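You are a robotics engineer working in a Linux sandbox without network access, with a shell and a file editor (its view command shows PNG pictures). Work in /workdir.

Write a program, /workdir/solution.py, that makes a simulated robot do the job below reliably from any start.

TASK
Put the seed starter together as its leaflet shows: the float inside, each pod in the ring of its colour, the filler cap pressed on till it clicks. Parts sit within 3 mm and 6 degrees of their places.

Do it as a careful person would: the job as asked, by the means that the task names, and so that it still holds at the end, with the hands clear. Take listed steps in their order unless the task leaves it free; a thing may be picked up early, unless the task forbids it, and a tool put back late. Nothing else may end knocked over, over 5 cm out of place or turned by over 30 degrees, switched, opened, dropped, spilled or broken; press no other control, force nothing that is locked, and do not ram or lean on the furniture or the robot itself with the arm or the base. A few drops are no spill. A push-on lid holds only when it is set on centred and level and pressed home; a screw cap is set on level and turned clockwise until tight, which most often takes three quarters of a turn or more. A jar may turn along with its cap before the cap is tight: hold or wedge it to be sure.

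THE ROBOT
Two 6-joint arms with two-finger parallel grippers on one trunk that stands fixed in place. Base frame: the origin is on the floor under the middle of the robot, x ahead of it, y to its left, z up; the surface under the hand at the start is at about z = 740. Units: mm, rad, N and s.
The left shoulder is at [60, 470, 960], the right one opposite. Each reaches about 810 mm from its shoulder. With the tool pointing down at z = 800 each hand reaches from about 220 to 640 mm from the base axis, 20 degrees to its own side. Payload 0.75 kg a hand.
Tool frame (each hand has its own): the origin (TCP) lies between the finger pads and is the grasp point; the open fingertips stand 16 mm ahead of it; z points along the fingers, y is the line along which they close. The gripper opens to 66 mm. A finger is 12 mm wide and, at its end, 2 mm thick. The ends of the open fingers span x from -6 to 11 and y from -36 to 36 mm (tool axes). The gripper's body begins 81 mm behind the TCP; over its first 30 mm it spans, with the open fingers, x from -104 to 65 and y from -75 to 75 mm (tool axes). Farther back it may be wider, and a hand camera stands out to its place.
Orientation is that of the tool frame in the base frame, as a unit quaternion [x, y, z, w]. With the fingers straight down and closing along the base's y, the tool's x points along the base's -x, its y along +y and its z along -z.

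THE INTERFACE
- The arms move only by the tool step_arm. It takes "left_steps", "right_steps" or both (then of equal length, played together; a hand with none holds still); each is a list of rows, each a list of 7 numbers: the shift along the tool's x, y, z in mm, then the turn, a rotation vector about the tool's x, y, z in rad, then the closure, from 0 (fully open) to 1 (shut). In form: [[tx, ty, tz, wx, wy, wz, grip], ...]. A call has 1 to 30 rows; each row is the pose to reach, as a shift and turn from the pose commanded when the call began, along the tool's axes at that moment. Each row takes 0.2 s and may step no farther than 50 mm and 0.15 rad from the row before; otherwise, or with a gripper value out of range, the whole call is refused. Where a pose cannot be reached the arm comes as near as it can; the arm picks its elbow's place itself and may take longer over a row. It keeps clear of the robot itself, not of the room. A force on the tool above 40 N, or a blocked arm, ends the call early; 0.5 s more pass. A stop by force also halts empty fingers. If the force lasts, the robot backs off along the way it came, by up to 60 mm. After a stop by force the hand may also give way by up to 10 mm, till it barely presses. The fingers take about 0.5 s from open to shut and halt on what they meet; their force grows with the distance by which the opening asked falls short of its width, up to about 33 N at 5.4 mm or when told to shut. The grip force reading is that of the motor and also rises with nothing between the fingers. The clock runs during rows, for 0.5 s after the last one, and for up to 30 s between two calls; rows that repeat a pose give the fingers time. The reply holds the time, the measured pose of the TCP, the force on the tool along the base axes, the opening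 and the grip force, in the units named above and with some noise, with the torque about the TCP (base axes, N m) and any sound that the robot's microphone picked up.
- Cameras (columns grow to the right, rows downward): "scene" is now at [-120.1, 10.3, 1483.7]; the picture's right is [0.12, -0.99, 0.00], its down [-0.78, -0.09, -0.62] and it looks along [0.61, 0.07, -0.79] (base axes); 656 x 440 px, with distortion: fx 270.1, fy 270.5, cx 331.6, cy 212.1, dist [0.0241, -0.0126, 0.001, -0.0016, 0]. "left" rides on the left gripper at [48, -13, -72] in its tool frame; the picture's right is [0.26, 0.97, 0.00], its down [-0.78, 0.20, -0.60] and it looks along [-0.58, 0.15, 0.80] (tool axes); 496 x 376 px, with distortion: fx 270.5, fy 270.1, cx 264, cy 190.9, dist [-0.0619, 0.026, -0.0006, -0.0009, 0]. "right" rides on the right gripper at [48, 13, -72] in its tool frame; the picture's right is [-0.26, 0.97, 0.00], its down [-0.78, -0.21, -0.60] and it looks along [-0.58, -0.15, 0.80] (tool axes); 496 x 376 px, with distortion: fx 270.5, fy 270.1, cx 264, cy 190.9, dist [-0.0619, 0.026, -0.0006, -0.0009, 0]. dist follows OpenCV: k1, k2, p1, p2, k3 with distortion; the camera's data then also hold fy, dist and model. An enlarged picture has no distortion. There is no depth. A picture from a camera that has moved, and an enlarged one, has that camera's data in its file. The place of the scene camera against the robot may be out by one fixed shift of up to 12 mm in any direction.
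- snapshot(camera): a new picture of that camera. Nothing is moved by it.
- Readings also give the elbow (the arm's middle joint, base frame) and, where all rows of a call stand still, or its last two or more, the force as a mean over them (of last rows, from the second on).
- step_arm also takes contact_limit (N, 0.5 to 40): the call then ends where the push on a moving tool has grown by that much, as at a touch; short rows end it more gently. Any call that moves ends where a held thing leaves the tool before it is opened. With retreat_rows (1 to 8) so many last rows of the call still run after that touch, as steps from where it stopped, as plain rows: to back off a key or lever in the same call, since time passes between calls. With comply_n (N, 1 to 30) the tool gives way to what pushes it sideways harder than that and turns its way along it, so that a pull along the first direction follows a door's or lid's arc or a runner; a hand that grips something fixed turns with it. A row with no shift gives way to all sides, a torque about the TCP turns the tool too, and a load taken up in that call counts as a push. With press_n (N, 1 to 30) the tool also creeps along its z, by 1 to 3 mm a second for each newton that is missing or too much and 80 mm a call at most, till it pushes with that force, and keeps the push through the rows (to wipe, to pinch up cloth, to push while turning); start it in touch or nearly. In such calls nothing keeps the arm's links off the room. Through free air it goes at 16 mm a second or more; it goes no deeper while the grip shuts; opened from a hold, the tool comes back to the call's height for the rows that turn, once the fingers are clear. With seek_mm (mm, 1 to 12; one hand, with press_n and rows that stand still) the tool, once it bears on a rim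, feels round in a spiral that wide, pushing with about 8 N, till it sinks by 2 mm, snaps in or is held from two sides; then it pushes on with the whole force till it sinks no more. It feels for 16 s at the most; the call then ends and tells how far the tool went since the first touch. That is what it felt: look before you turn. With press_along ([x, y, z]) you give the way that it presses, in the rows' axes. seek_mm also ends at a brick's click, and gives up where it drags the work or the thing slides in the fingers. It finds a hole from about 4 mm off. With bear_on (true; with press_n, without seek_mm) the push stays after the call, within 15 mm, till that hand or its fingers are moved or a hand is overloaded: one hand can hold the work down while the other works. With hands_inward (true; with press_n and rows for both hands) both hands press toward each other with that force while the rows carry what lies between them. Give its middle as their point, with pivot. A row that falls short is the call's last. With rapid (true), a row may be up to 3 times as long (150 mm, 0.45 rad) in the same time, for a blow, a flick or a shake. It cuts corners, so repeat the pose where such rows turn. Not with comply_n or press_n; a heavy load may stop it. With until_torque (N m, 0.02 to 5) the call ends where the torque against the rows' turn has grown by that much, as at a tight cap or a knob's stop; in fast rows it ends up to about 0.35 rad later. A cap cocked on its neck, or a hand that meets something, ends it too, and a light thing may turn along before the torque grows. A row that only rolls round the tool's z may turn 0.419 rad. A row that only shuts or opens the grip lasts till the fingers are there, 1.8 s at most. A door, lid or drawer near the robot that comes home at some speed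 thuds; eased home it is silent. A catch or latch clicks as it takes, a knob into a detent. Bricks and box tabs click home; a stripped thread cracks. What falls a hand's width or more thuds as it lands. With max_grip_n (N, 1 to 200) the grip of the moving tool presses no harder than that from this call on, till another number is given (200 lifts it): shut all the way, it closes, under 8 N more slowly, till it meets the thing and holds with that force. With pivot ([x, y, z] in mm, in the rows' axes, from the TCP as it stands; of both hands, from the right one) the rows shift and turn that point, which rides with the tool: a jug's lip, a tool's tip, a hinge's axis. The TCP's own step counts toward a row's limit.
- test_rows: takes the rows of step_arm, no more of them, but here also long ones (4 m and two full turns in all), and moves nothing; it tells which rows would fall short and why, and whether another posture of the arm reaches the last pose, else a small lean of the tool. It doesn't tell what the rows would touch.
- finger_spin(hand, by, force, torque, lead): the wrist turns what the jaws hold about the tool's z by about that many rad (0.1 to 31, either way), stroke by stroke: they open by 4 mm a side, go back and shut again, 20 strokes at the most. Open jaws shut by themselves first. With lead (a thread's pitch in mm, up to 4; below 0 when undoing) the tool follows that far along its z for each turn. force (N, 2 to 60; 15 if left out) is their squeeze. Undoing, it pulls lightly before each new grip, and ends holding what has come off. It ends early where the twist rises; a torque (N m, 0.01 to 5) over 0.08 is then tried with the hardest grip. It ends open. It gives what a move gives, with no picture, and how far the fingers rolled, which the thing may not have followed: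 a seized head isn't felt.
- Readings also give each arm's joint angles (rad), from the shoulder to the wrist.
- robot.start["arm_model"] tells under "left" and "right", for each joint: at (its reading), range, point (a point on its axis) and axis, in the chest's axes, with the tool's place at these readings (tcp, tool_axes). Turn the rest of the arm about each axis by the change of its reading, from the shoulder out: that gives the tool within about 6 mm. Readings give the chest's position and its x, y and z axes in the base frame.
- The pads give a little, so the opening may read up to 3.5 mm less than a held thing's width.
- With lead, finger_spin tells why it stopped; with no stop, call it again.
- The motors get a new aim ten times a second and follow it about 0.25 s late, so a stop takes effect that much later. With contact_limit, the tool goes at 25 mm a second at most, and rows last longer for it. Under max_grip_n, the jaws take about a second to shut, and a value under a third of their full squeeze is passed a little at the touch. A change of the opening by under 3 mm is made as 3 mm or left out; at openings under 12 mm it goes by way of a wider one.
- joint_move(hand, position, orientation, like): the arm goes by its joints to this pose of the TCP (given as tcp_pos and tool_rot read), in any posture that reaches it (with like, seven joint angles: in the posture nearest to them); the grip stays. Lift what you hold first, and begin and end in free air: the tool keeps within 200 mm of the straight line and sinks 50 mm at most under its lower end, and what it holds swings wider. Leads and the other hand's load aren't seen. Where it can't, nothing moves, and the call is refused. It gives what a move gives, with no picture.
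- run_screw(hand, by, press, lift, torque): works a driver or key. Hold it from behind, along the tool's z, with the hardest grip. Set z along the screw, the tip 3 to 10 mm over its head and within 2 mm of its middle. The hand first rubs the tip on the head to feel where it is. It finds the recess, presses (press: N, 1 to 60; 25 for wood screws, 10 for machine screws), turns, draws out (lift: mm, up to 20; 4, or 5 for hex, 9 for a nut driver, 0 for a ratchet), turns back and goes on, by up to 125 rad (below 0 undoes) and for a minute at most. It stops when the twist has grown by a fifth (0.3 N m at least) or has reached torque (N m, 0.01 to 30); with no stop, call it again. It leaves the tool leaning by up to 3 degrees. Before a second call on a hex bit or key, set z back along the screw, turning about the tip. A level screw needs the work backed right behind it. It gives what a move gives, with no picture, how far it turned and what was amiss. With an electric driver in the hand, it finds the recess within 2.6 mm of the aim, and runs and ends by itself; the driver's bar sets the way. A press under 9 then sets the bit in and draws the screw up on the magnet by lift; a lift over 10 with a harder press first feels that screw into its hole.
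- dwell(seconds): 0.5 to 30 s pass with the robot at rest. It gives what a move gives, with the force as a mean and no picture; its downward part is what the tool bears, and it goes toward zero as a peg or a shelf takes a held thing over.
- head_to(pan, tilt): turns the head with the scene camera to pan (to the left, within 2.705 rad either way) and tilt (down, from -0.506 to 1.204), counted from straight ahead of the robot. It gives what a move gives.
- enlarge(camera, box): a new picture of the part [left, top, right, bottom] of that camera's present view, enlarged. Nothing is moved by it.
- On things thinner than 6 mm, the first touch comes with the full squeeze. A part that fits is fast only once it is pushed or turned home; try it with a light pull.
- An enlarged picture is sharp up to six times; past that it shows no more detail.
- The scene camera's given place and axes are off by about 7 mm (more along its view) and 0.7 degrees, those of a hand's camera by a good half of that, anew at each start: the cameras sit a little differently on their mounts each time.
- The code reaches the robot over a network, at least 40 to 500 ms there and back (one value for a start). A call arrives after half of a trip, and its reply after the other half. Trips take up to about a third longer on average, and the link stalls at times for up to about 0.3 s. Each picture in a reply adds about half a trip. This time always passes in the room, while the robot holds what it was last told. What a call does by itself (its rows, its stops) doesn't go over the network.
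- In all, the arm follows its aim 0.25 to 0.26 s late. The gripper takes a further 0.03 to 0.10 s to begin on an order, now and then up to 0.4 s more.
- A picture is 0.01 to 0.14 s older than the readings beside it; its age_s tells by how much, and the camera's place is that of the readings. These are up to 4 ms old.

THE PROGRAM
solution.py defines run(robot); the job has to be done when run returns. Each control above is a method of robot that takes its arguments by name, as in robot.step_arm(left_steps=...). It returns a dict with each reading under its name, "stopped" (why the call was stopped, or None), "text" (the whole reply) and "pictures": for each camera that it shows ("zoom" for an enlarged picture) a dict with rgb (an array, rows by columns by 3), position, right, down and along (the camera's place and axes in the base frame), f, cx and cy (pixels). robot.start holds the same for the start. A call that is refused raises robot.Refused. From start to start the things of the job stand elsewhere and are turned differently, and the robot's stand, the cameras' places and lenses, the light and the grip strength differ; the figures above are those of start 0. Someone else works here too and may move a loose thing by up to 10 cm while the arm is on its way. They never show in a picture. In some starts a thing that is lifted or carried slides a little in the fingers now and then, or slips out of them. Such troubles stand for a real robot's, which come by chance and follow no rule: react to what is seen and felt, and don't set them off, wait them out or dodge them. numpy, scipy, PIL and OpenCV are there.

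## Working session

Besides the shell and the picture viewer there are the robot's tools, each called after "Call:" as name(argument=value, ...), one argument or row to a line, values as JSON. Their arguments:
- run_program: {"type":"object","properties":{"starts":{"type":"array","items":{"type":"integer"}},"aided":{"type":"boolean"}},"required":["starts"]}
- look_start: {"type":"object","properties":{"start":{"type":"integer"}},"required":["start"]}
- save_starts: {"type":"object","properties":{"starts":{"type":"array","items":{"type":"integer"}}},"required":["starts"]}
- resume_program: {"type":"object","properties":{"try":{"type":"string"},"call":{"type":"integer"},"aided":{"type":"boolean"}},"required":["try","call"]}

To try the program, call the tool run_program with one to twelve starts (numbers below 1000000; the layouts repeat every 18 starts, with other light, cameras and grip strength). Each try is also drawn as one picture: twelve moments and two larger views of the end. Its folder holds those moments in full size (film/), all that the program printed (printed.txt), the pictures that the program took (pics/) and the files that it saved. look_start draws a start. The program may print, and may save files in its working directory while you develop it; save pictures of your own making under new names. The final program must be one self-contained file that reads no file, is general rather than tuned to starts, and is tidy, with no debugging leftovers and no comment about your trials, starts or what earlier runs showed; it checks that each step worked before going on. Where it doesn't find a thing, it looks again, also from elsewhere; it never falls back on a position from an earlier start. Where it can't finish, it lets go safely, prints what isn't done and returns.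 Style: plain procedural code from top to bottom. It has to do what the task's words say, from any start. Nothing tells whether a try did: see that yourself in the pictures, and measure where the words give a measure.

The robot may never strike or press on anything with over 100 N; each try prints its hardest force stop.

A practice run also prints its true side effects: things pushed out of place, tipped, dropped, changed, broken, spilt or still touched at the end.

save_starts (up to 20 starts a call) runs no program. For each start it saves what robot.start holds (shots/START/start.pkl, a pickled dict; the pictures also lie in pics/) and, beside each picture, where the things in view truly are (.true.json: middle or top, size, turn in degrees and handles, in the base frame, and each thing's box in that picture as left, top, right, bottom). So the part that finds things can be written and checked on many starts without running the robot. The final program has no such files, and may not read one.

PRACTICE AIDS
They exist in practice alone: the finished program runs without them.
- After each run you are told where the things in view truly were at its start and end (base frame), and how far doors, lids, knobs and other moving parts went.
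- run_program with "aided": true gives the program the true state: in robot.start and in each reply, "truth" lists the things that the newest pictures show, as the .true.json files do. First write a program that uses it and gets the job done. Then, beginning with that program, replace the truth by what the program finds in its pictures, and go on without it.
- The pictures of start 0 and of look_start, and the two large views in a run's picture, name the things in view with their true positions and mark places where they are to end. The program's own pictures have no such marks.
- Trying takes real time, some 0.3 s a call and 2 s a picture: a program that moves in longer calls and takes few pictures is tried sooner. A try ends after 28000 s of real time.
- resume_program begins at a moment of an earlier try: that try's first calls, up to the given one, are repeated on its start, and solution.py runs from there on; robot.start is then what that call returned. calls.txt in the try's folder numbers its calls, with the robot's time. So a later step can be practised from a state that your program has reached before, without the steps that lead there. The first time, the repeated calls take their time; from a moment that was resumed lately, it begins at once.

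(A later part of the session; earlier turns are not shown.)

View /workdir/pics/a.png

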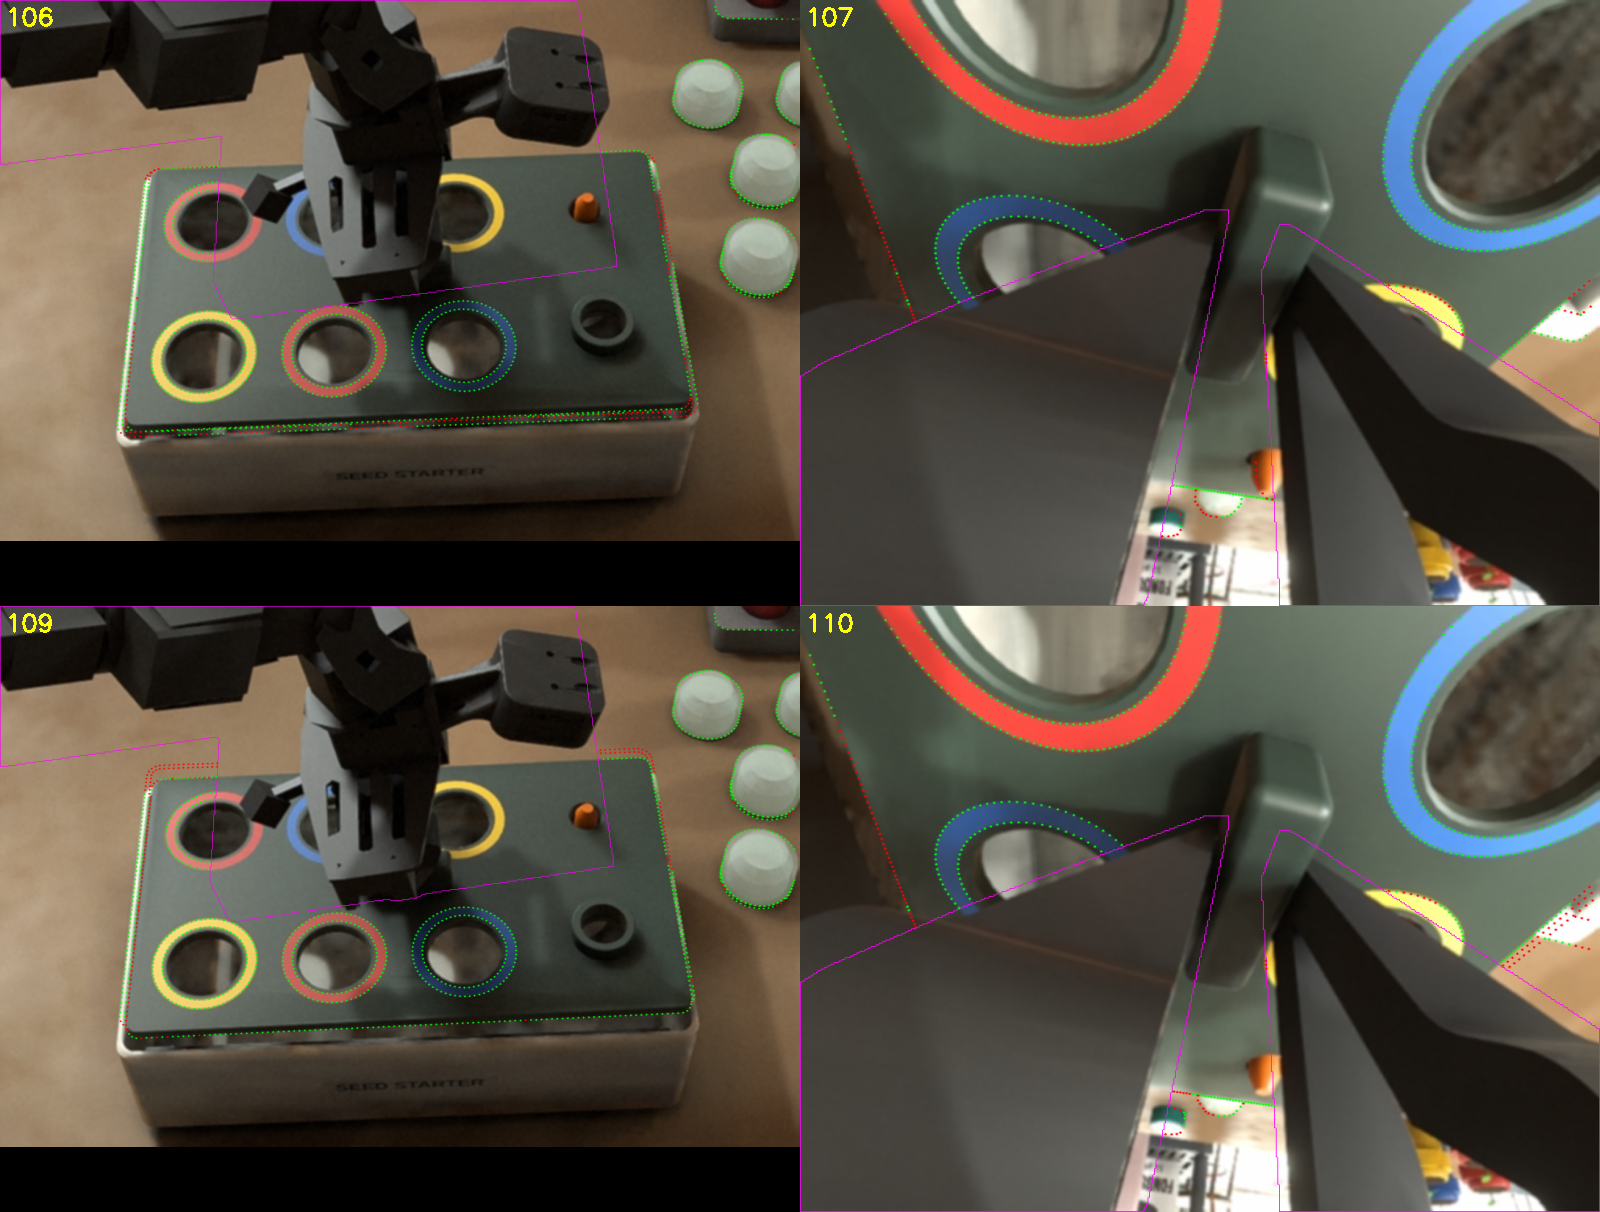

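```bash
cd /workdir && grep -E "found lamp|found deck|SETBACK|lost|assembly.*True|left " runs/022_start41/notes.txt | grep -vE "travel|plan|left 0|left 1" | cut -c1-130 | head -30; echo; grep -E "=====|left [0-9]|seen|lined|plan dome|wiggled|seated" runs/022_start42/notes.txt | sed -n '/===== dome/,$p' | cut -c1-330 | head -42 | sed 's/(float.*(dome \(.*\)/dome \1/'; grep -E "found dome|lost|plan dome" runs/022_start35/notes.txt | cut -c1-120
```

```text
[18 15s] found deck [466.9 390.2 728.0] 6.18 0.86 435 0.59
[20 15s] found lamp [693.7 339.7 739.8] 20.84 0.94 216 0.73
[53 74s] assembly [-6.3 -1.1 -0.2 -0.0 0.1 0.1] 0.25 0.83 True
[106 160s] assembly [3.5 0.1 0.1 -0.0 -0.0 -0.1] 0.47 0.65 True
[113 168s] assembly [-5.1 -0.1 0.1 0.0 -0.0 -0.0] 0.50 0.83 True
[120 176s] assembly [5.0 0.1 -0.0 0.0 -0.0 -0.0] 0.60 0.74 True
[124 180s] assembly [-5.3 -0.1 0.0 0.0 -0.0 -0.0] 0.55 0.77 True
[129 187s] assembly [5.1 0.0 -0.0 0.0 -0.0 -0.1] 0.63 0.78 True
[137 200s] assembly [-3.8 0.5 -0.1 -0.0 -0.0 0.1] 0.44 0.77 True
[150 226s] left 3.87 4.11 3.36 [3.9 0.0 4.1 0.0 -3.3 -0.8]
[150 226s] SETBACK the deck does not sit right
[174 258s] assembly [-1.7 -0.0 0.1 0.0 -0.0 -0.0] 0.45 0.73 True
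[177 261s] assembly [5.0 0.0 0.0 -0.0 -0.0 -0.1] 0.39 0.47 True
[180 265s] assembly [4.6 0.2 0.0 0.0 -0.0 0.0] 0.53 0.73 True
[184 269s] assembly [-8.9 -0.1 0.1 -0.0 -0.0 0.1] 0.43 0.76 True
[192 278s] assembly [4.7 -0.1 0.1 0.0 -0.0 -0.1] 0.57 0.75 True
[196 283s] assembly [4.2 0.2 0.0 0.0 -0.0 -0.1] 0.53 0.69 True
[197 283s] SETBACK the deck cannot be lined up with its seat
[205 292s] assembly [-6.9 -0.0 -0.1 0.0 0.0 0.1] 0.27 0.81 True
[211 304s] assembly [3.6 0.1 0.0 0.0 -0.0 -0.1] 0.44 0.58 True
[218 312s] assembly [-5.2 -0.1 -0.0 0.0 -0.0 0.0] 0.51 0.85 True
[225 320s] assembly [5.0 0.2 0.2 0.0 -0.0 -0.1] 0.57 0.69 True
[228 324s] assembly [0.0 -0.1 -0.1 0.0 -0.0 0.0] 0.56 0.63 True
[233 334s] assembly [-3.7 0.3 -0.1 -0.0 -0.0 0.1] 0.51 0.78 True
[234 334s] SETBACK the left hand's camera does not show the tank as it should
[271 390s] assembly [3.7 0.1 -0.0 0.0 -0.0 -0.1] 0.46 0.64 True
[278 398s] assembly [-5.2 -0.1 0.0 0.0 -0.0 -0.0] 0.54 0.83 True
[281 402s] assembly [5.1 0.1 0.0 0.0 -0.0 0.0] 0.56 0.60 True
[285 406s] assembly [-5.0 -0.1 0.0 0.0 -0.0 0.0] 0.52 0.82 True
[292 414s] assembly [5.0 0.1 0.0 0.0 -0.0 -0.0] 0.63 0.72 True

[374 563s] ===== dome
[374 563s] plan dome [355.9 -358.7 740.0] 3.10 right 0 30.00
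[393 599s] lined [-0.1 -1.7 3.1 -0.0 -1.2 0.3]
[397 603s] lined [-0.3 -0.1 0.7 0.1 -1.7 -0.5]
[401 608s] seen 0.81 -0.16 0.91
[406 615s] left 0.91 -0.93 0.74 [-0.6 -0.7 -0.9 -0.4 0.6 0.1]
[413 622s]   seated ((deck 0.91 175) (cap 0.90 42) (pod 0.00 0) (dome 0.89 40) (pod 1.00 24) (pod 1.00 24) (pod 1.00 24) (pod 1.00 24) (pod 1.00 24) (float 1.00 17))
[413 622s] ===== dome
[413 622s] plan dome [320.3 -199.8 739.9] 6.22 right 0 30.00
[436 662s] lined [-0.4 -0.6 -0.7 0.1 -0.0 -0.2]
[440 667s] seen 0.47 0.25 1.24
[445 673s] left 1.65 -0.82 2.19 [0.2 1.6 -0.8 1.9 -1.1 -0.1]
[452 680s]   seated ((deck 0.89 175) (cap 0.95 41) (pod 0.00 0) (dome 0.89 40) (pod 0.00 0) (dome 0.70 46) (pod 1.00 24) (pod 1.00 24) (pod 1.00 24) (pod 1.00 24) (float 1.00 17))
[452 680s] ===== dome
[452 680s] plan dome [394.4 -181.4 739.9] 7.03 right 0 30.00
[471 715s] lined [-0.3 -0.4 -0.8 -1.7 -0.4 0.5]
[475 721s] seen 3.07 0.18 1.37
[480 728s] left 0.83 -1.09 3.52 [-0.4 -0.7 -1.1 3.2 -1.4 0.1]
[487 736s]   seated ((deck 0.93 170) (cap 1.00 41) (pod 0.00 0) (dome 0.21 40) (pod 0.00 0) (dome 0.70 46) (pod 0.00 0) (dome 0.80 40) (pod 1.00 24) (pod 1.00 24) (pod 1.00 24) (float 0.95 17))
[487 736s] ===== dome
[487 736s] plan dome [458.9 -274.7 739.9] 7.89 right 0 25.00
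[504 769s] lined [-0.2 -0.7 1.3 -1.3 0.2 0.3]
[508 774s] seen 0.15 -0.02 1.40
[513 781s] left 2.28 0.01 3.05 [-0.8 2.1 0.0 0.5 -3.0 0.1]
[520 788s]   seated ((deck 0.90 167) (cap 1.00 41) (pod 0.00 0) (dome 0.18 40) (pod 0.00 0) (dome 0.68 46) (pod 0.00 0) (dome 0.80 40) (pod 0.00 0) (dome 0.98 46) (pod 1.00 24) (pod 1.00 24) (float 0.94 17))
[520 788s] ===== dome
[520 788s] plan dome [524.1 -357.9 739.9] 8.10 right 0 20.00
[537 818s] lined [0.5 -0.4 2.9 -0.4 -0.0 -0.0]
[541 823s] seen 0.61 0.03 1.22
[546 830s] left 2.12 -0.46 2.33 [-1.2 -1.7 -0.5 -2.0 -1.3 0.0]
[553 836s]   seated ((deck 0.91 167) (cap 0.95 41) (pod 0.00 0) (dome 0.18 40) (pod 0.00 0) (dome 0.69 46) (pod 0.00 0) (dome 0.81 40) (pod 0.00 0) (dome 0.98 46) (pod 0.00 0) (dome 0.85 40) (pod 1.00 24) (float 0.94 17))
[553 836s] ===== dome
[553 836s] plan dome [513.8 -199.1 740.0] 8.97 right 0 10.00
[572 868s] lined [-0.2 0.7 -1.5 -0.8 2.6 0.1]
[576 873s] seen 1.02 0.59 1.60
[581 880s] left 1.02 -1.08 2.50 [-1.0 0.0 -1.1 -1.7 -1.8 0.0]
[588 886s]   seated ((deck 0.89 164) (cap 0.93 41) (pod 0.00 0) (dome 0.18 40) (pod 0.00 0) (dome 0.70 46) (pod 0.00 0) (dome 0.78 40) (pod 0.00 0) (dome 0.97 46) (pod 0.00 0) (dome 0.85 40) (pod 0.00 0) (dome 0.98 46) (float 1.00 17))
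[588 886s] ===== post
[608 921s] lined [-0.2 -0.9 1.1 -0.5 0.0 0.3]
[616 933s] seen 0.65 4.89 0.26
[620 942s] seen 0.25 0.05 0.66
[626 951s] left 0.48 -0.17 0.65 [-0.2 -0.4 -0.2 -0.2 -0.2 -0.6]
[20 14s] found dome [503.8 -173.0 740.0] 0.00 1.00 39 0.71
[20 14s] found dome [343.4 -59.3 740.0] -0.00 1.00 40 0.64
[20 14s] found dome [515.9 -348.2 740.0] 0.00 1.00 36 0.65
[20 14s] found dome [516.7 -246.6 740.0] 0.00 1.00 37 0.67
[20 14s] found dome [386.9 -197.0 740.0] 0.00 0.94 34 0.59
[20 14s] found dome [450.9 -327.1 740.0] 0.00 0.97 35 0.62
[34 48s] plan dome [343.4 -59.3 740.0] 9.59 right 0 0.00
[409 548s] plan dome [300.7 -198.5 740.9] 5.67 right 0 30.00
[418 565s] lost dome 0.01
[418 565s] plan dome [450.9 -327.1 739.9] 5.71 right 0 30.00
[456 615s] plan dome [386.9 -197.0 739.9] 7.08 right 0 30.00
[498 673s] plan dome [515.8 -348.3 739.9] 7.92 right 0 25.00
[533 720s] plan dome [516.6 -246.5 740.1] 8.51 right 0 20.00
[568 766s] plan dome [503.8 -173.0 739.8] 8.70 right 0 15.00
```

```bash
cd /workdir; ls; wc -l src/*.py dev/*; cat src/10_geom.py src/20_arm.py
```

```text
dev
pics
runs
shots
solution.py
src
start0
    82 src/10_geom.py
   228 src/20_arm.py
   341 src/30_vision.py
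    95 src/40_parts.py
   126 src/50_views.py
   284 src/60_world.py
   259 src/70_moves.py
   451 src/80_job.py
    56 dev/base.py
    23 dev/base2.py
    21 dev/brief.sh
     5 dev/build.sh
    21 dev/e1.py
    40 dev/e2.py
    22 dev/e3.py
    40 dev/e4.py
     6 dev/e5.py
    15 dev/holds.py
   123 dev/hooks.py
    23 dev/kin.py
   105 dev/lib.py
    11 dev/mont.py
    23 dev/relook.py
     6 dev/resume.py
     8 dev/show.py
    33 dev/util.py
    16 dev/zoomshow.py
  2463 total
from itertools import product

import cv2
import numpy as np
from scipy.linalg import block_diag
from scipy.optimize import linear_sum_assignment
from scipy.spatial import cKDTree
from scipy.spatial.transform import Rotation

# ---------------------------------------------------------------- poses (4 x 4 matrices, mm)

DEGREES = np.r_[1, 1, 1, [np.pi / 180] * 3]


def rot(vector):
    return Rotation.from_rotvec(vector).as_matrix()


def rotvec(R):
    return Rotation.from_matrix(R).as_rotvec()


def rx(a):
    c, s = np.cos(a), np.sin(a)
    return np.array([[1, 0, 0], [0, c, -s], [0, s, c]])


def ry(a):
    c, s = np.cos(a), np.sin(a)
    return np.array([[c, 0, s], [0, 1, 0], [-s, 0, c]])


def rz(a):
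    c, s = np.cos(a), np.sin(a)
    return np.array([[c, -s, 0], [s, c, 0], [0, 0, 1]])


def pose(p=(0, 0, 0), R=None):
    T = np.eye(4)
    T[:3, 3] = p
    if R is not None:
        T[:3, :3] = R
    return T


def inv(T):
    return np.linalg.inv(T)


def apply(T, points):
    return np.asarray(points, float) @ T[:3, :3].T + T[:3, 3]


def shifted(T, shift):
    return pose(T[:3, 3] + shift, T[:3, :3])


def nudged(T, step):
    """T moved by step = (shift, turn about its own origin), both along the outer axes."""
    return pose(T[:3, 3] + step[:3], rot(step[3:]) @ T[:3, :3])


def difference(A, B):
    """The step that takes B to A."""
    return np.r_[A[:3, 3] - B[:3, 3], rotvec(A[:3, :3] @ B[:3, :3].T)]


def yaw_of(T):
    return np.arctan2(T[1, 0] - T[0, 1], T[0, 0] + T[1, 1])


def lean_of(T):
    return np.arccos(np.clip(T[2, 2], -1, 1))


def unit(v):
    return v / (np.linalg.norm(v, axis=-1, keepdims=True) + 1e-12)


def norm(v):
    return float(np.linalg.norm(v))


# ---------------------------------------------------------------- the arms

HANDS = ("left", "right")
OTHER = {"left": "right", "right": "left"}
SHOULDER = {"left": np.array([60.0, 470, 960]), "right": np.array([60.0, -470, 960])}
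UPPER_ARM, FOREARM, HAND = np.array([59.55, 0, 300]), 300.0, 199.7
WRIST_TO_TOOL = np.array([[0, 0, 1.0], [0, 1, 0], [-1, 0, 0]])
JOINT_LAG = np.array([[-2, 4, 2, -2, -5, -2], [3, 27, 18, 2, 6, 2]]) * 1e-3  # reading less command: rising, falling
JOINT_JUMP = np.array([2.5, 3, 3.5, 3, 3.5, 3]) * 1e-3  # how far a sticking joint lands from its aim
STIFFNESS = np.array([43, 265, 227, 10, 37, 10]) * 1e3  # N mm a radian
ERRORS = np.r_[[0.03] * 6, np.tile(DEGREES, 2) * np.repeat([5, 0.5, 3, 1], 3)]  # likely sizes: joints, base, tool
SIGHTING = np.repeat([1.8, 0.7], 3)  # how far one sighting of the tool strays from them
MIDDLE = np.array([450.0, 0, 800])
ARM = {}


class Setback(Exception):
    """A step did not go as planned."""


def forward(hand, q):
    upper = rz(q[0]) @ ry(q[1])
    fore = upper @ ry(q[2] - np.pi / 2)
    wrist = fore @ rx(q[3]) @ ry(q[4]) @ rx(q[5])
    return pose(SHOULDER[hand] + upper @ UPPER_ARM + fore[:, 0] * FOREARM + wrist[:, 0] * HAND, wrist @ WRIST_TO_TOOL)


def backward(hand, T):
    """The joint angles for a tool pose as it would be read, and the wrist's distance from the shoulder."""
    wrist = T[:3, 3] - T[:3, 2] * HAND - SHOULDER[hand]
    upper, stretch = norm(UPPER_ARM), norm(wrist)
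    d = np.clip(stretch, 100, upper + FOREARM - 1)
    waist, rise = np.arctan2(wrist[1], wrist[0]), np.arctan2(wrist[2], np.hypot(wrist[0], wrist[1]))
    shoulder = np.arctan2(UPPER_ARM[2], UPPER_ARM[0]) - rise \
        - np.arccos((upper ** 2 + d * d - FOREARM ** 2) / (2 * upper * d))
    pitch = np.arccos((FOREARM ** 2 + d * d - upper ** 2) / (2 * FOREARM * d)) - rise
    M = (rz(waist) @ ry(pitch)).T @ T[:3, :3] @ WRIST_TO_TOOL.T
    return np.array([waist, shoulder, pitch + np.pi / 2 - shoulder, np.arctan2(M[1, 0], -M[2, 0]),
                     np.arccos(np.clip(M[0, 0], -1, 1)), np.arctan2(M[0, 1], M[0, 2])]), stretch


def effect_of_joints(hand, q, tip):
    """The step of a point of the tool for each radian of each joint."""
    here = forward(hand, q) @ pose(tip)
    return np.stack([difference(forward(hand, q + 1e-4 * e) @ pose(tip), here) / 1e-4 for e in np.eye(6)], axis=1)


def expected(hand, read):
    """The pose of a tool that reads so, by what is learnt of the errors of its joints, its base and its own mount."""
    arm = ARM[hand]
    return arm["base"] @ forward(hand, backward(hand, read)[0] + arm["errors"][:6]) @ arm["tip"]


def effect_of_errors(hand):
    """How these errors move the tool as it stands."""
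    arm, base = ARM[hand], np.eye(6)
    base[:3, 3:] = np.cross(np.eye(3), arm["read"][:3, 3] - MIDDLE).T
    return np.c_[effect_of_joints(hand, arm["q"], (0, 0, 0)), base, np.kron(np.eye(2), arm["read"][:3, :3])]


def true_pose(hand, read):
    T = expected(hand, read)
    return pose(T[:3, 3] + ARM[hand]["shift"], T[:3, :3] @ ARM[hand]["twist"])


def joints(hand, T):
    """The joint readings for a true tool pose, and the wrist's distance from the shoulder."""
    arm = ARM[hand]
    T = pose(T[:3, 3] - arm["shift"], T[:3, :3] @ arm["twist"].T)
    q, stretch = backward(hand, inv(arm["base"]) @ T @ inv(arm["tip"]))
    return q - arm["errors"][:6], stretch


def tool(hand):
    """Where the tool truly is, by its reading and what the cameras showed of its error."""
    return true_pose(hand, ARM[hand]["read"])


def learn(hand, T):
    """Updates the arm's errors by a sighting of the tool at T. A surprising sighting counts less."""
    arm, effect = ARM[hand], effect_of_errors(hand)
    surprise, spread = difference(T, expected(hand, arm["read"])), effect @ arm["spread"] @ effect.T
    noise = np.diag((SIGHTING * DEGREES) ** 2)
    noise *= max(1, surprise @ np.linalg.solve(spread + noise, surprise) / 5)
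    gain = arm["spread"] @ effect.T @ inv(spread + noise)
    arm["sightings"] += 1
    arm["errors"], arm["spread"] = arm["errors"] + gain @ surprise, arm["spread"] - gain @ effect @ arm["spread"]
    arm["base"], arm["tip"] = nudged(pose(MIDDLE), arm["errors"][6:12]) @ pose(-MIDDLE), nudged(pose(), arm["errors"][12:])


def correct(hand, T):
    """Takes T for the true pose of the tool as it stands."""
    arm, guess = ARM[hand], expected(hand, ARM[hand]["read"])
    arm["shift"], arm["twist"] = T[:3, 3] - guess[:3, 3], guess[:3, :3].T @ T[:3, :3]
    arm["seen at"] = arm["read"]
    if arm["held"]:
        arm["held"]["T"] = T @ arm["hold"]


def way_unseen(hand):
    """How far the tool went since it was last seen."""
    step = difference(ARM[hand]["read"], ARM[hand]["seen at"])
    return norm(step[:3]) + 300 * norm(step[3:])


def doubt(hand):
    """How sure the tool's pose is (3 x mm, 3 x degrees)."""
    effect = effect_of_errors(hand)
    most = np.sqrt((np.diag(effect @ ARM[hand]["spread"] @ effect.T) / DEGREES ** 2).reshape(2, 3).max(axis=1))
    return np.repeat(np.minimum((0.8, 0.3) + way_unseen(hand) * np.array([0.03, 0.008]),
                                np.hypot(most, (2.2, 0.6)).clip(0, (9, 3.5))), 3)


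def strain(hand, T):
    """How awkward a true tool pose is for the arm; from 1 on it is not used."""
    q, stretch = joints(hand, T)
    return max((stretch - 500) / 94, (0.6 - q[4]) / 0.42, (q[4] - 1.6) / 0.45, (0.25 - q[1]) / 0.23,
               (q[1] - 0.9) / 0.26, (q[2] - 2.3) / 0.6, (abs(q[3]) - 0.4) / 1.0, (abs(q[5]) - 1.5) / 1.3, (abs(q[0]) - 1.3) / 0.4, 0)


def take_in(reply):
    for hand in HANDS:
        arm = ARM[hand]
        arm["angles"] = reply[hand + "_joint angles"]
        arm["q"] = np.delete(arm["angles"], 2) * ([-1, 1, 1, -1, 1, -1] if hand == "left" else 1)
        arm["read"] = pose(reply[hand + "_tcp_pos"], forward(hand, arm["q"])[:3, :3])
        arm["gap"] = reply[hand + "_finger_gap"]
        arm["force"] = np.array(reply[hand + "_contact_force"])
        if arm["held"]:
            arm["held"]["T"] = tool(hand) @ arm["hold"]
    return reply


def take_command(robot, hand):
    """Makes the commanded pose known, by commanding one just over the pose that is read."""
    arm = ARM[hand]
    arm["command"] = shifted(arm["read"], (0, 0, 10))
    take_in(robot.joint_move(hand=hand, position=arm["command"][:3, 3].tolist(), like=arm["angles"],
                             orientation=Rotation.from_matrix(arm["command"][:3, :3]).as_quat().tolist()))
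    arm["stopped"] = False


def play(robot, hand, commands, **options):
    """Sends commanded poses as rows."""
    arm = ARM[hand]
    poses = [arm["command"]]
    for T in commands:
        start, step = poses[-1], difference(T, poses[-1])
        count = int(max(norm(step[:3]) / 48, norm(step[3:]) / 0.14)) + 1
        poses += [nudged(start, step * (k + 1) / count) for k in range(count)]
    for first in range(1, len(poses), 30):
        chunk = [inv(arm["command"]) @ T for T in poses[first:first + 30]]
        rows = [[*map(float, T[:3, 3]), *map(float, rotvec(T[:3, :3])), arm["grip"]] for T in chunk]
        reply = take_in(robot.step_arm(**{hand + "_steps": rows}, **options))
        arm["clicked"] |= "snap" in reply["text"] or "click" in reply["text"]
        arm["command"], arm["stopped"] = poses[first:first + 30][-1], bool(reply["stopped"])
        if reply["stopped"]:
            raise Setback(f"the {hand} arm was stopped: {reply['stopped']}")


def follow(robot, hand, path, push=None, tip=(0, 0, 0)):
    """Goes through joint angles, commanding each joint ahead by what its friction will hold it back.
    With push, the joints are also wound up so that the point tip of the tool presses down with that force."""
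    arm = ARM[hand]
    last, lag = arm["q"], arm["q"] - backward(hand, arm["command"])[0]
    lag = np.clip(lag, arm["lag"][0] - 0.005, arm["lag"][1] + 0.005)
    commands, run = [], np.zeros(6)
    for q, force in zip(path, np.broadcast_to(push or 0 if np.ndim(push) == 0 else push, len(path))):
        move = q - last
        lag += np.clip(np.where(move > 0, *arm["lag"]) - lag, -6 * np.abs(move), 6 * np.abs(move))
        run = np.where(run * move >= 0, run, 0) + move
        wound = effect_of_joints(hand, q, tip)[2] * force / STIFFNESS if force else 0
        commands.append(forward(hand, q - lag - wound))
        last = q
    play(robot, hand, commands)
    if push is None:
        miss = np.clip(arm["q"] - last, -0.01, 0.01)
        arm["lag"] += 0.25 * miss * np.array([run > 0.015, run < -0.015])


def eased(count):
    s = np.arange(1, count + 1) / count
    return 0.35 * s + 0.65 * s * s * (3 - 2 * s)


def glide(robot, hand, goal, pace=20.0, **options):
    """Takes the tool straight to a true pose, by about pace mm a row."""
    start = tool(hand)
    step = difference(goal, start)
    count = int(max(norm(step[:3]), 300 * norm(step[3:])) / pace) + 2
    follow(robot, hand, [joints(hand, nudged(start, step * s))[0] for s in eased(count)], **options)


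def settle(robot, hand, goal, tip, leeway, tries=8):
    """Brings the point tip of the tool to within leeway (3 x mm, 3 x degrees) of its place in the goal pose.
    The joints move in small jumps, so each try moves only those of them that promise the best result."""
    arm = ARM[hand]
    scale, far = np.array(leeway, float) * DEGREES, np.inf
    for attempt in range(tries + 1):
        miss = difference(goal @ pose(tip), tool(hand) @ pose(tip)) / scale
        note("  settle", miss * scale / DEGREES)  #D
        if max(norm(miss[:2]), *np.abs(miss[2:])) < 1 or attempt == tries:
            return
        far, was = norm((miss * scale)[:3]), far
        if far > max(7, 0.8 * was):
            raise Setback(f"the {hand} hand is held up by something")
        effect = effect_of_joints(hand, arm["q"], tip) / scale[:, None]
        options = []
        for subset in range(1, 64):
            used = (subset >> np.arange(6)) & 1
            A = effect * used
            move = np.linalg.solve(A.T @ A + np.eye(6) * 100, A.T @ miss)
            options.append((np.sum((miss - A @ move) ** 2) + np.sum((A * JOINT_JUMP) ** 2), subset, move))
        move = min(options)[2]
        command = backward(hand, arm["command"])[0]
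        slack = (arm["q"] - command - np.where(move > 0, *arm["lag"])) * np.sign(move)
        command += move + np.sign(move) * np.maximum(slack, 0) * (np.abs(move) > 5e-4)
        before = arm["q"], backward(hand, arm["command"])[0]  #D
        play(robot, hand, [forward(hand, command)])
        DEV.setdefault("moves", []).append((hand, *before, move, command, arm["q"], arm["lag"].copy()))  #D


def set_jaws(robot, hand, gap, force=200):
    """Opens the jaws to gap, or with gap 0 shuts them with that force."""
    ARM[hand]["grip"] = float(np.clip(1 - gap / 66, 0, 1))
    play(robot, hand, [ARM[hand]["command"]] * (1 if gap else 3), max_grip_n=force)
```

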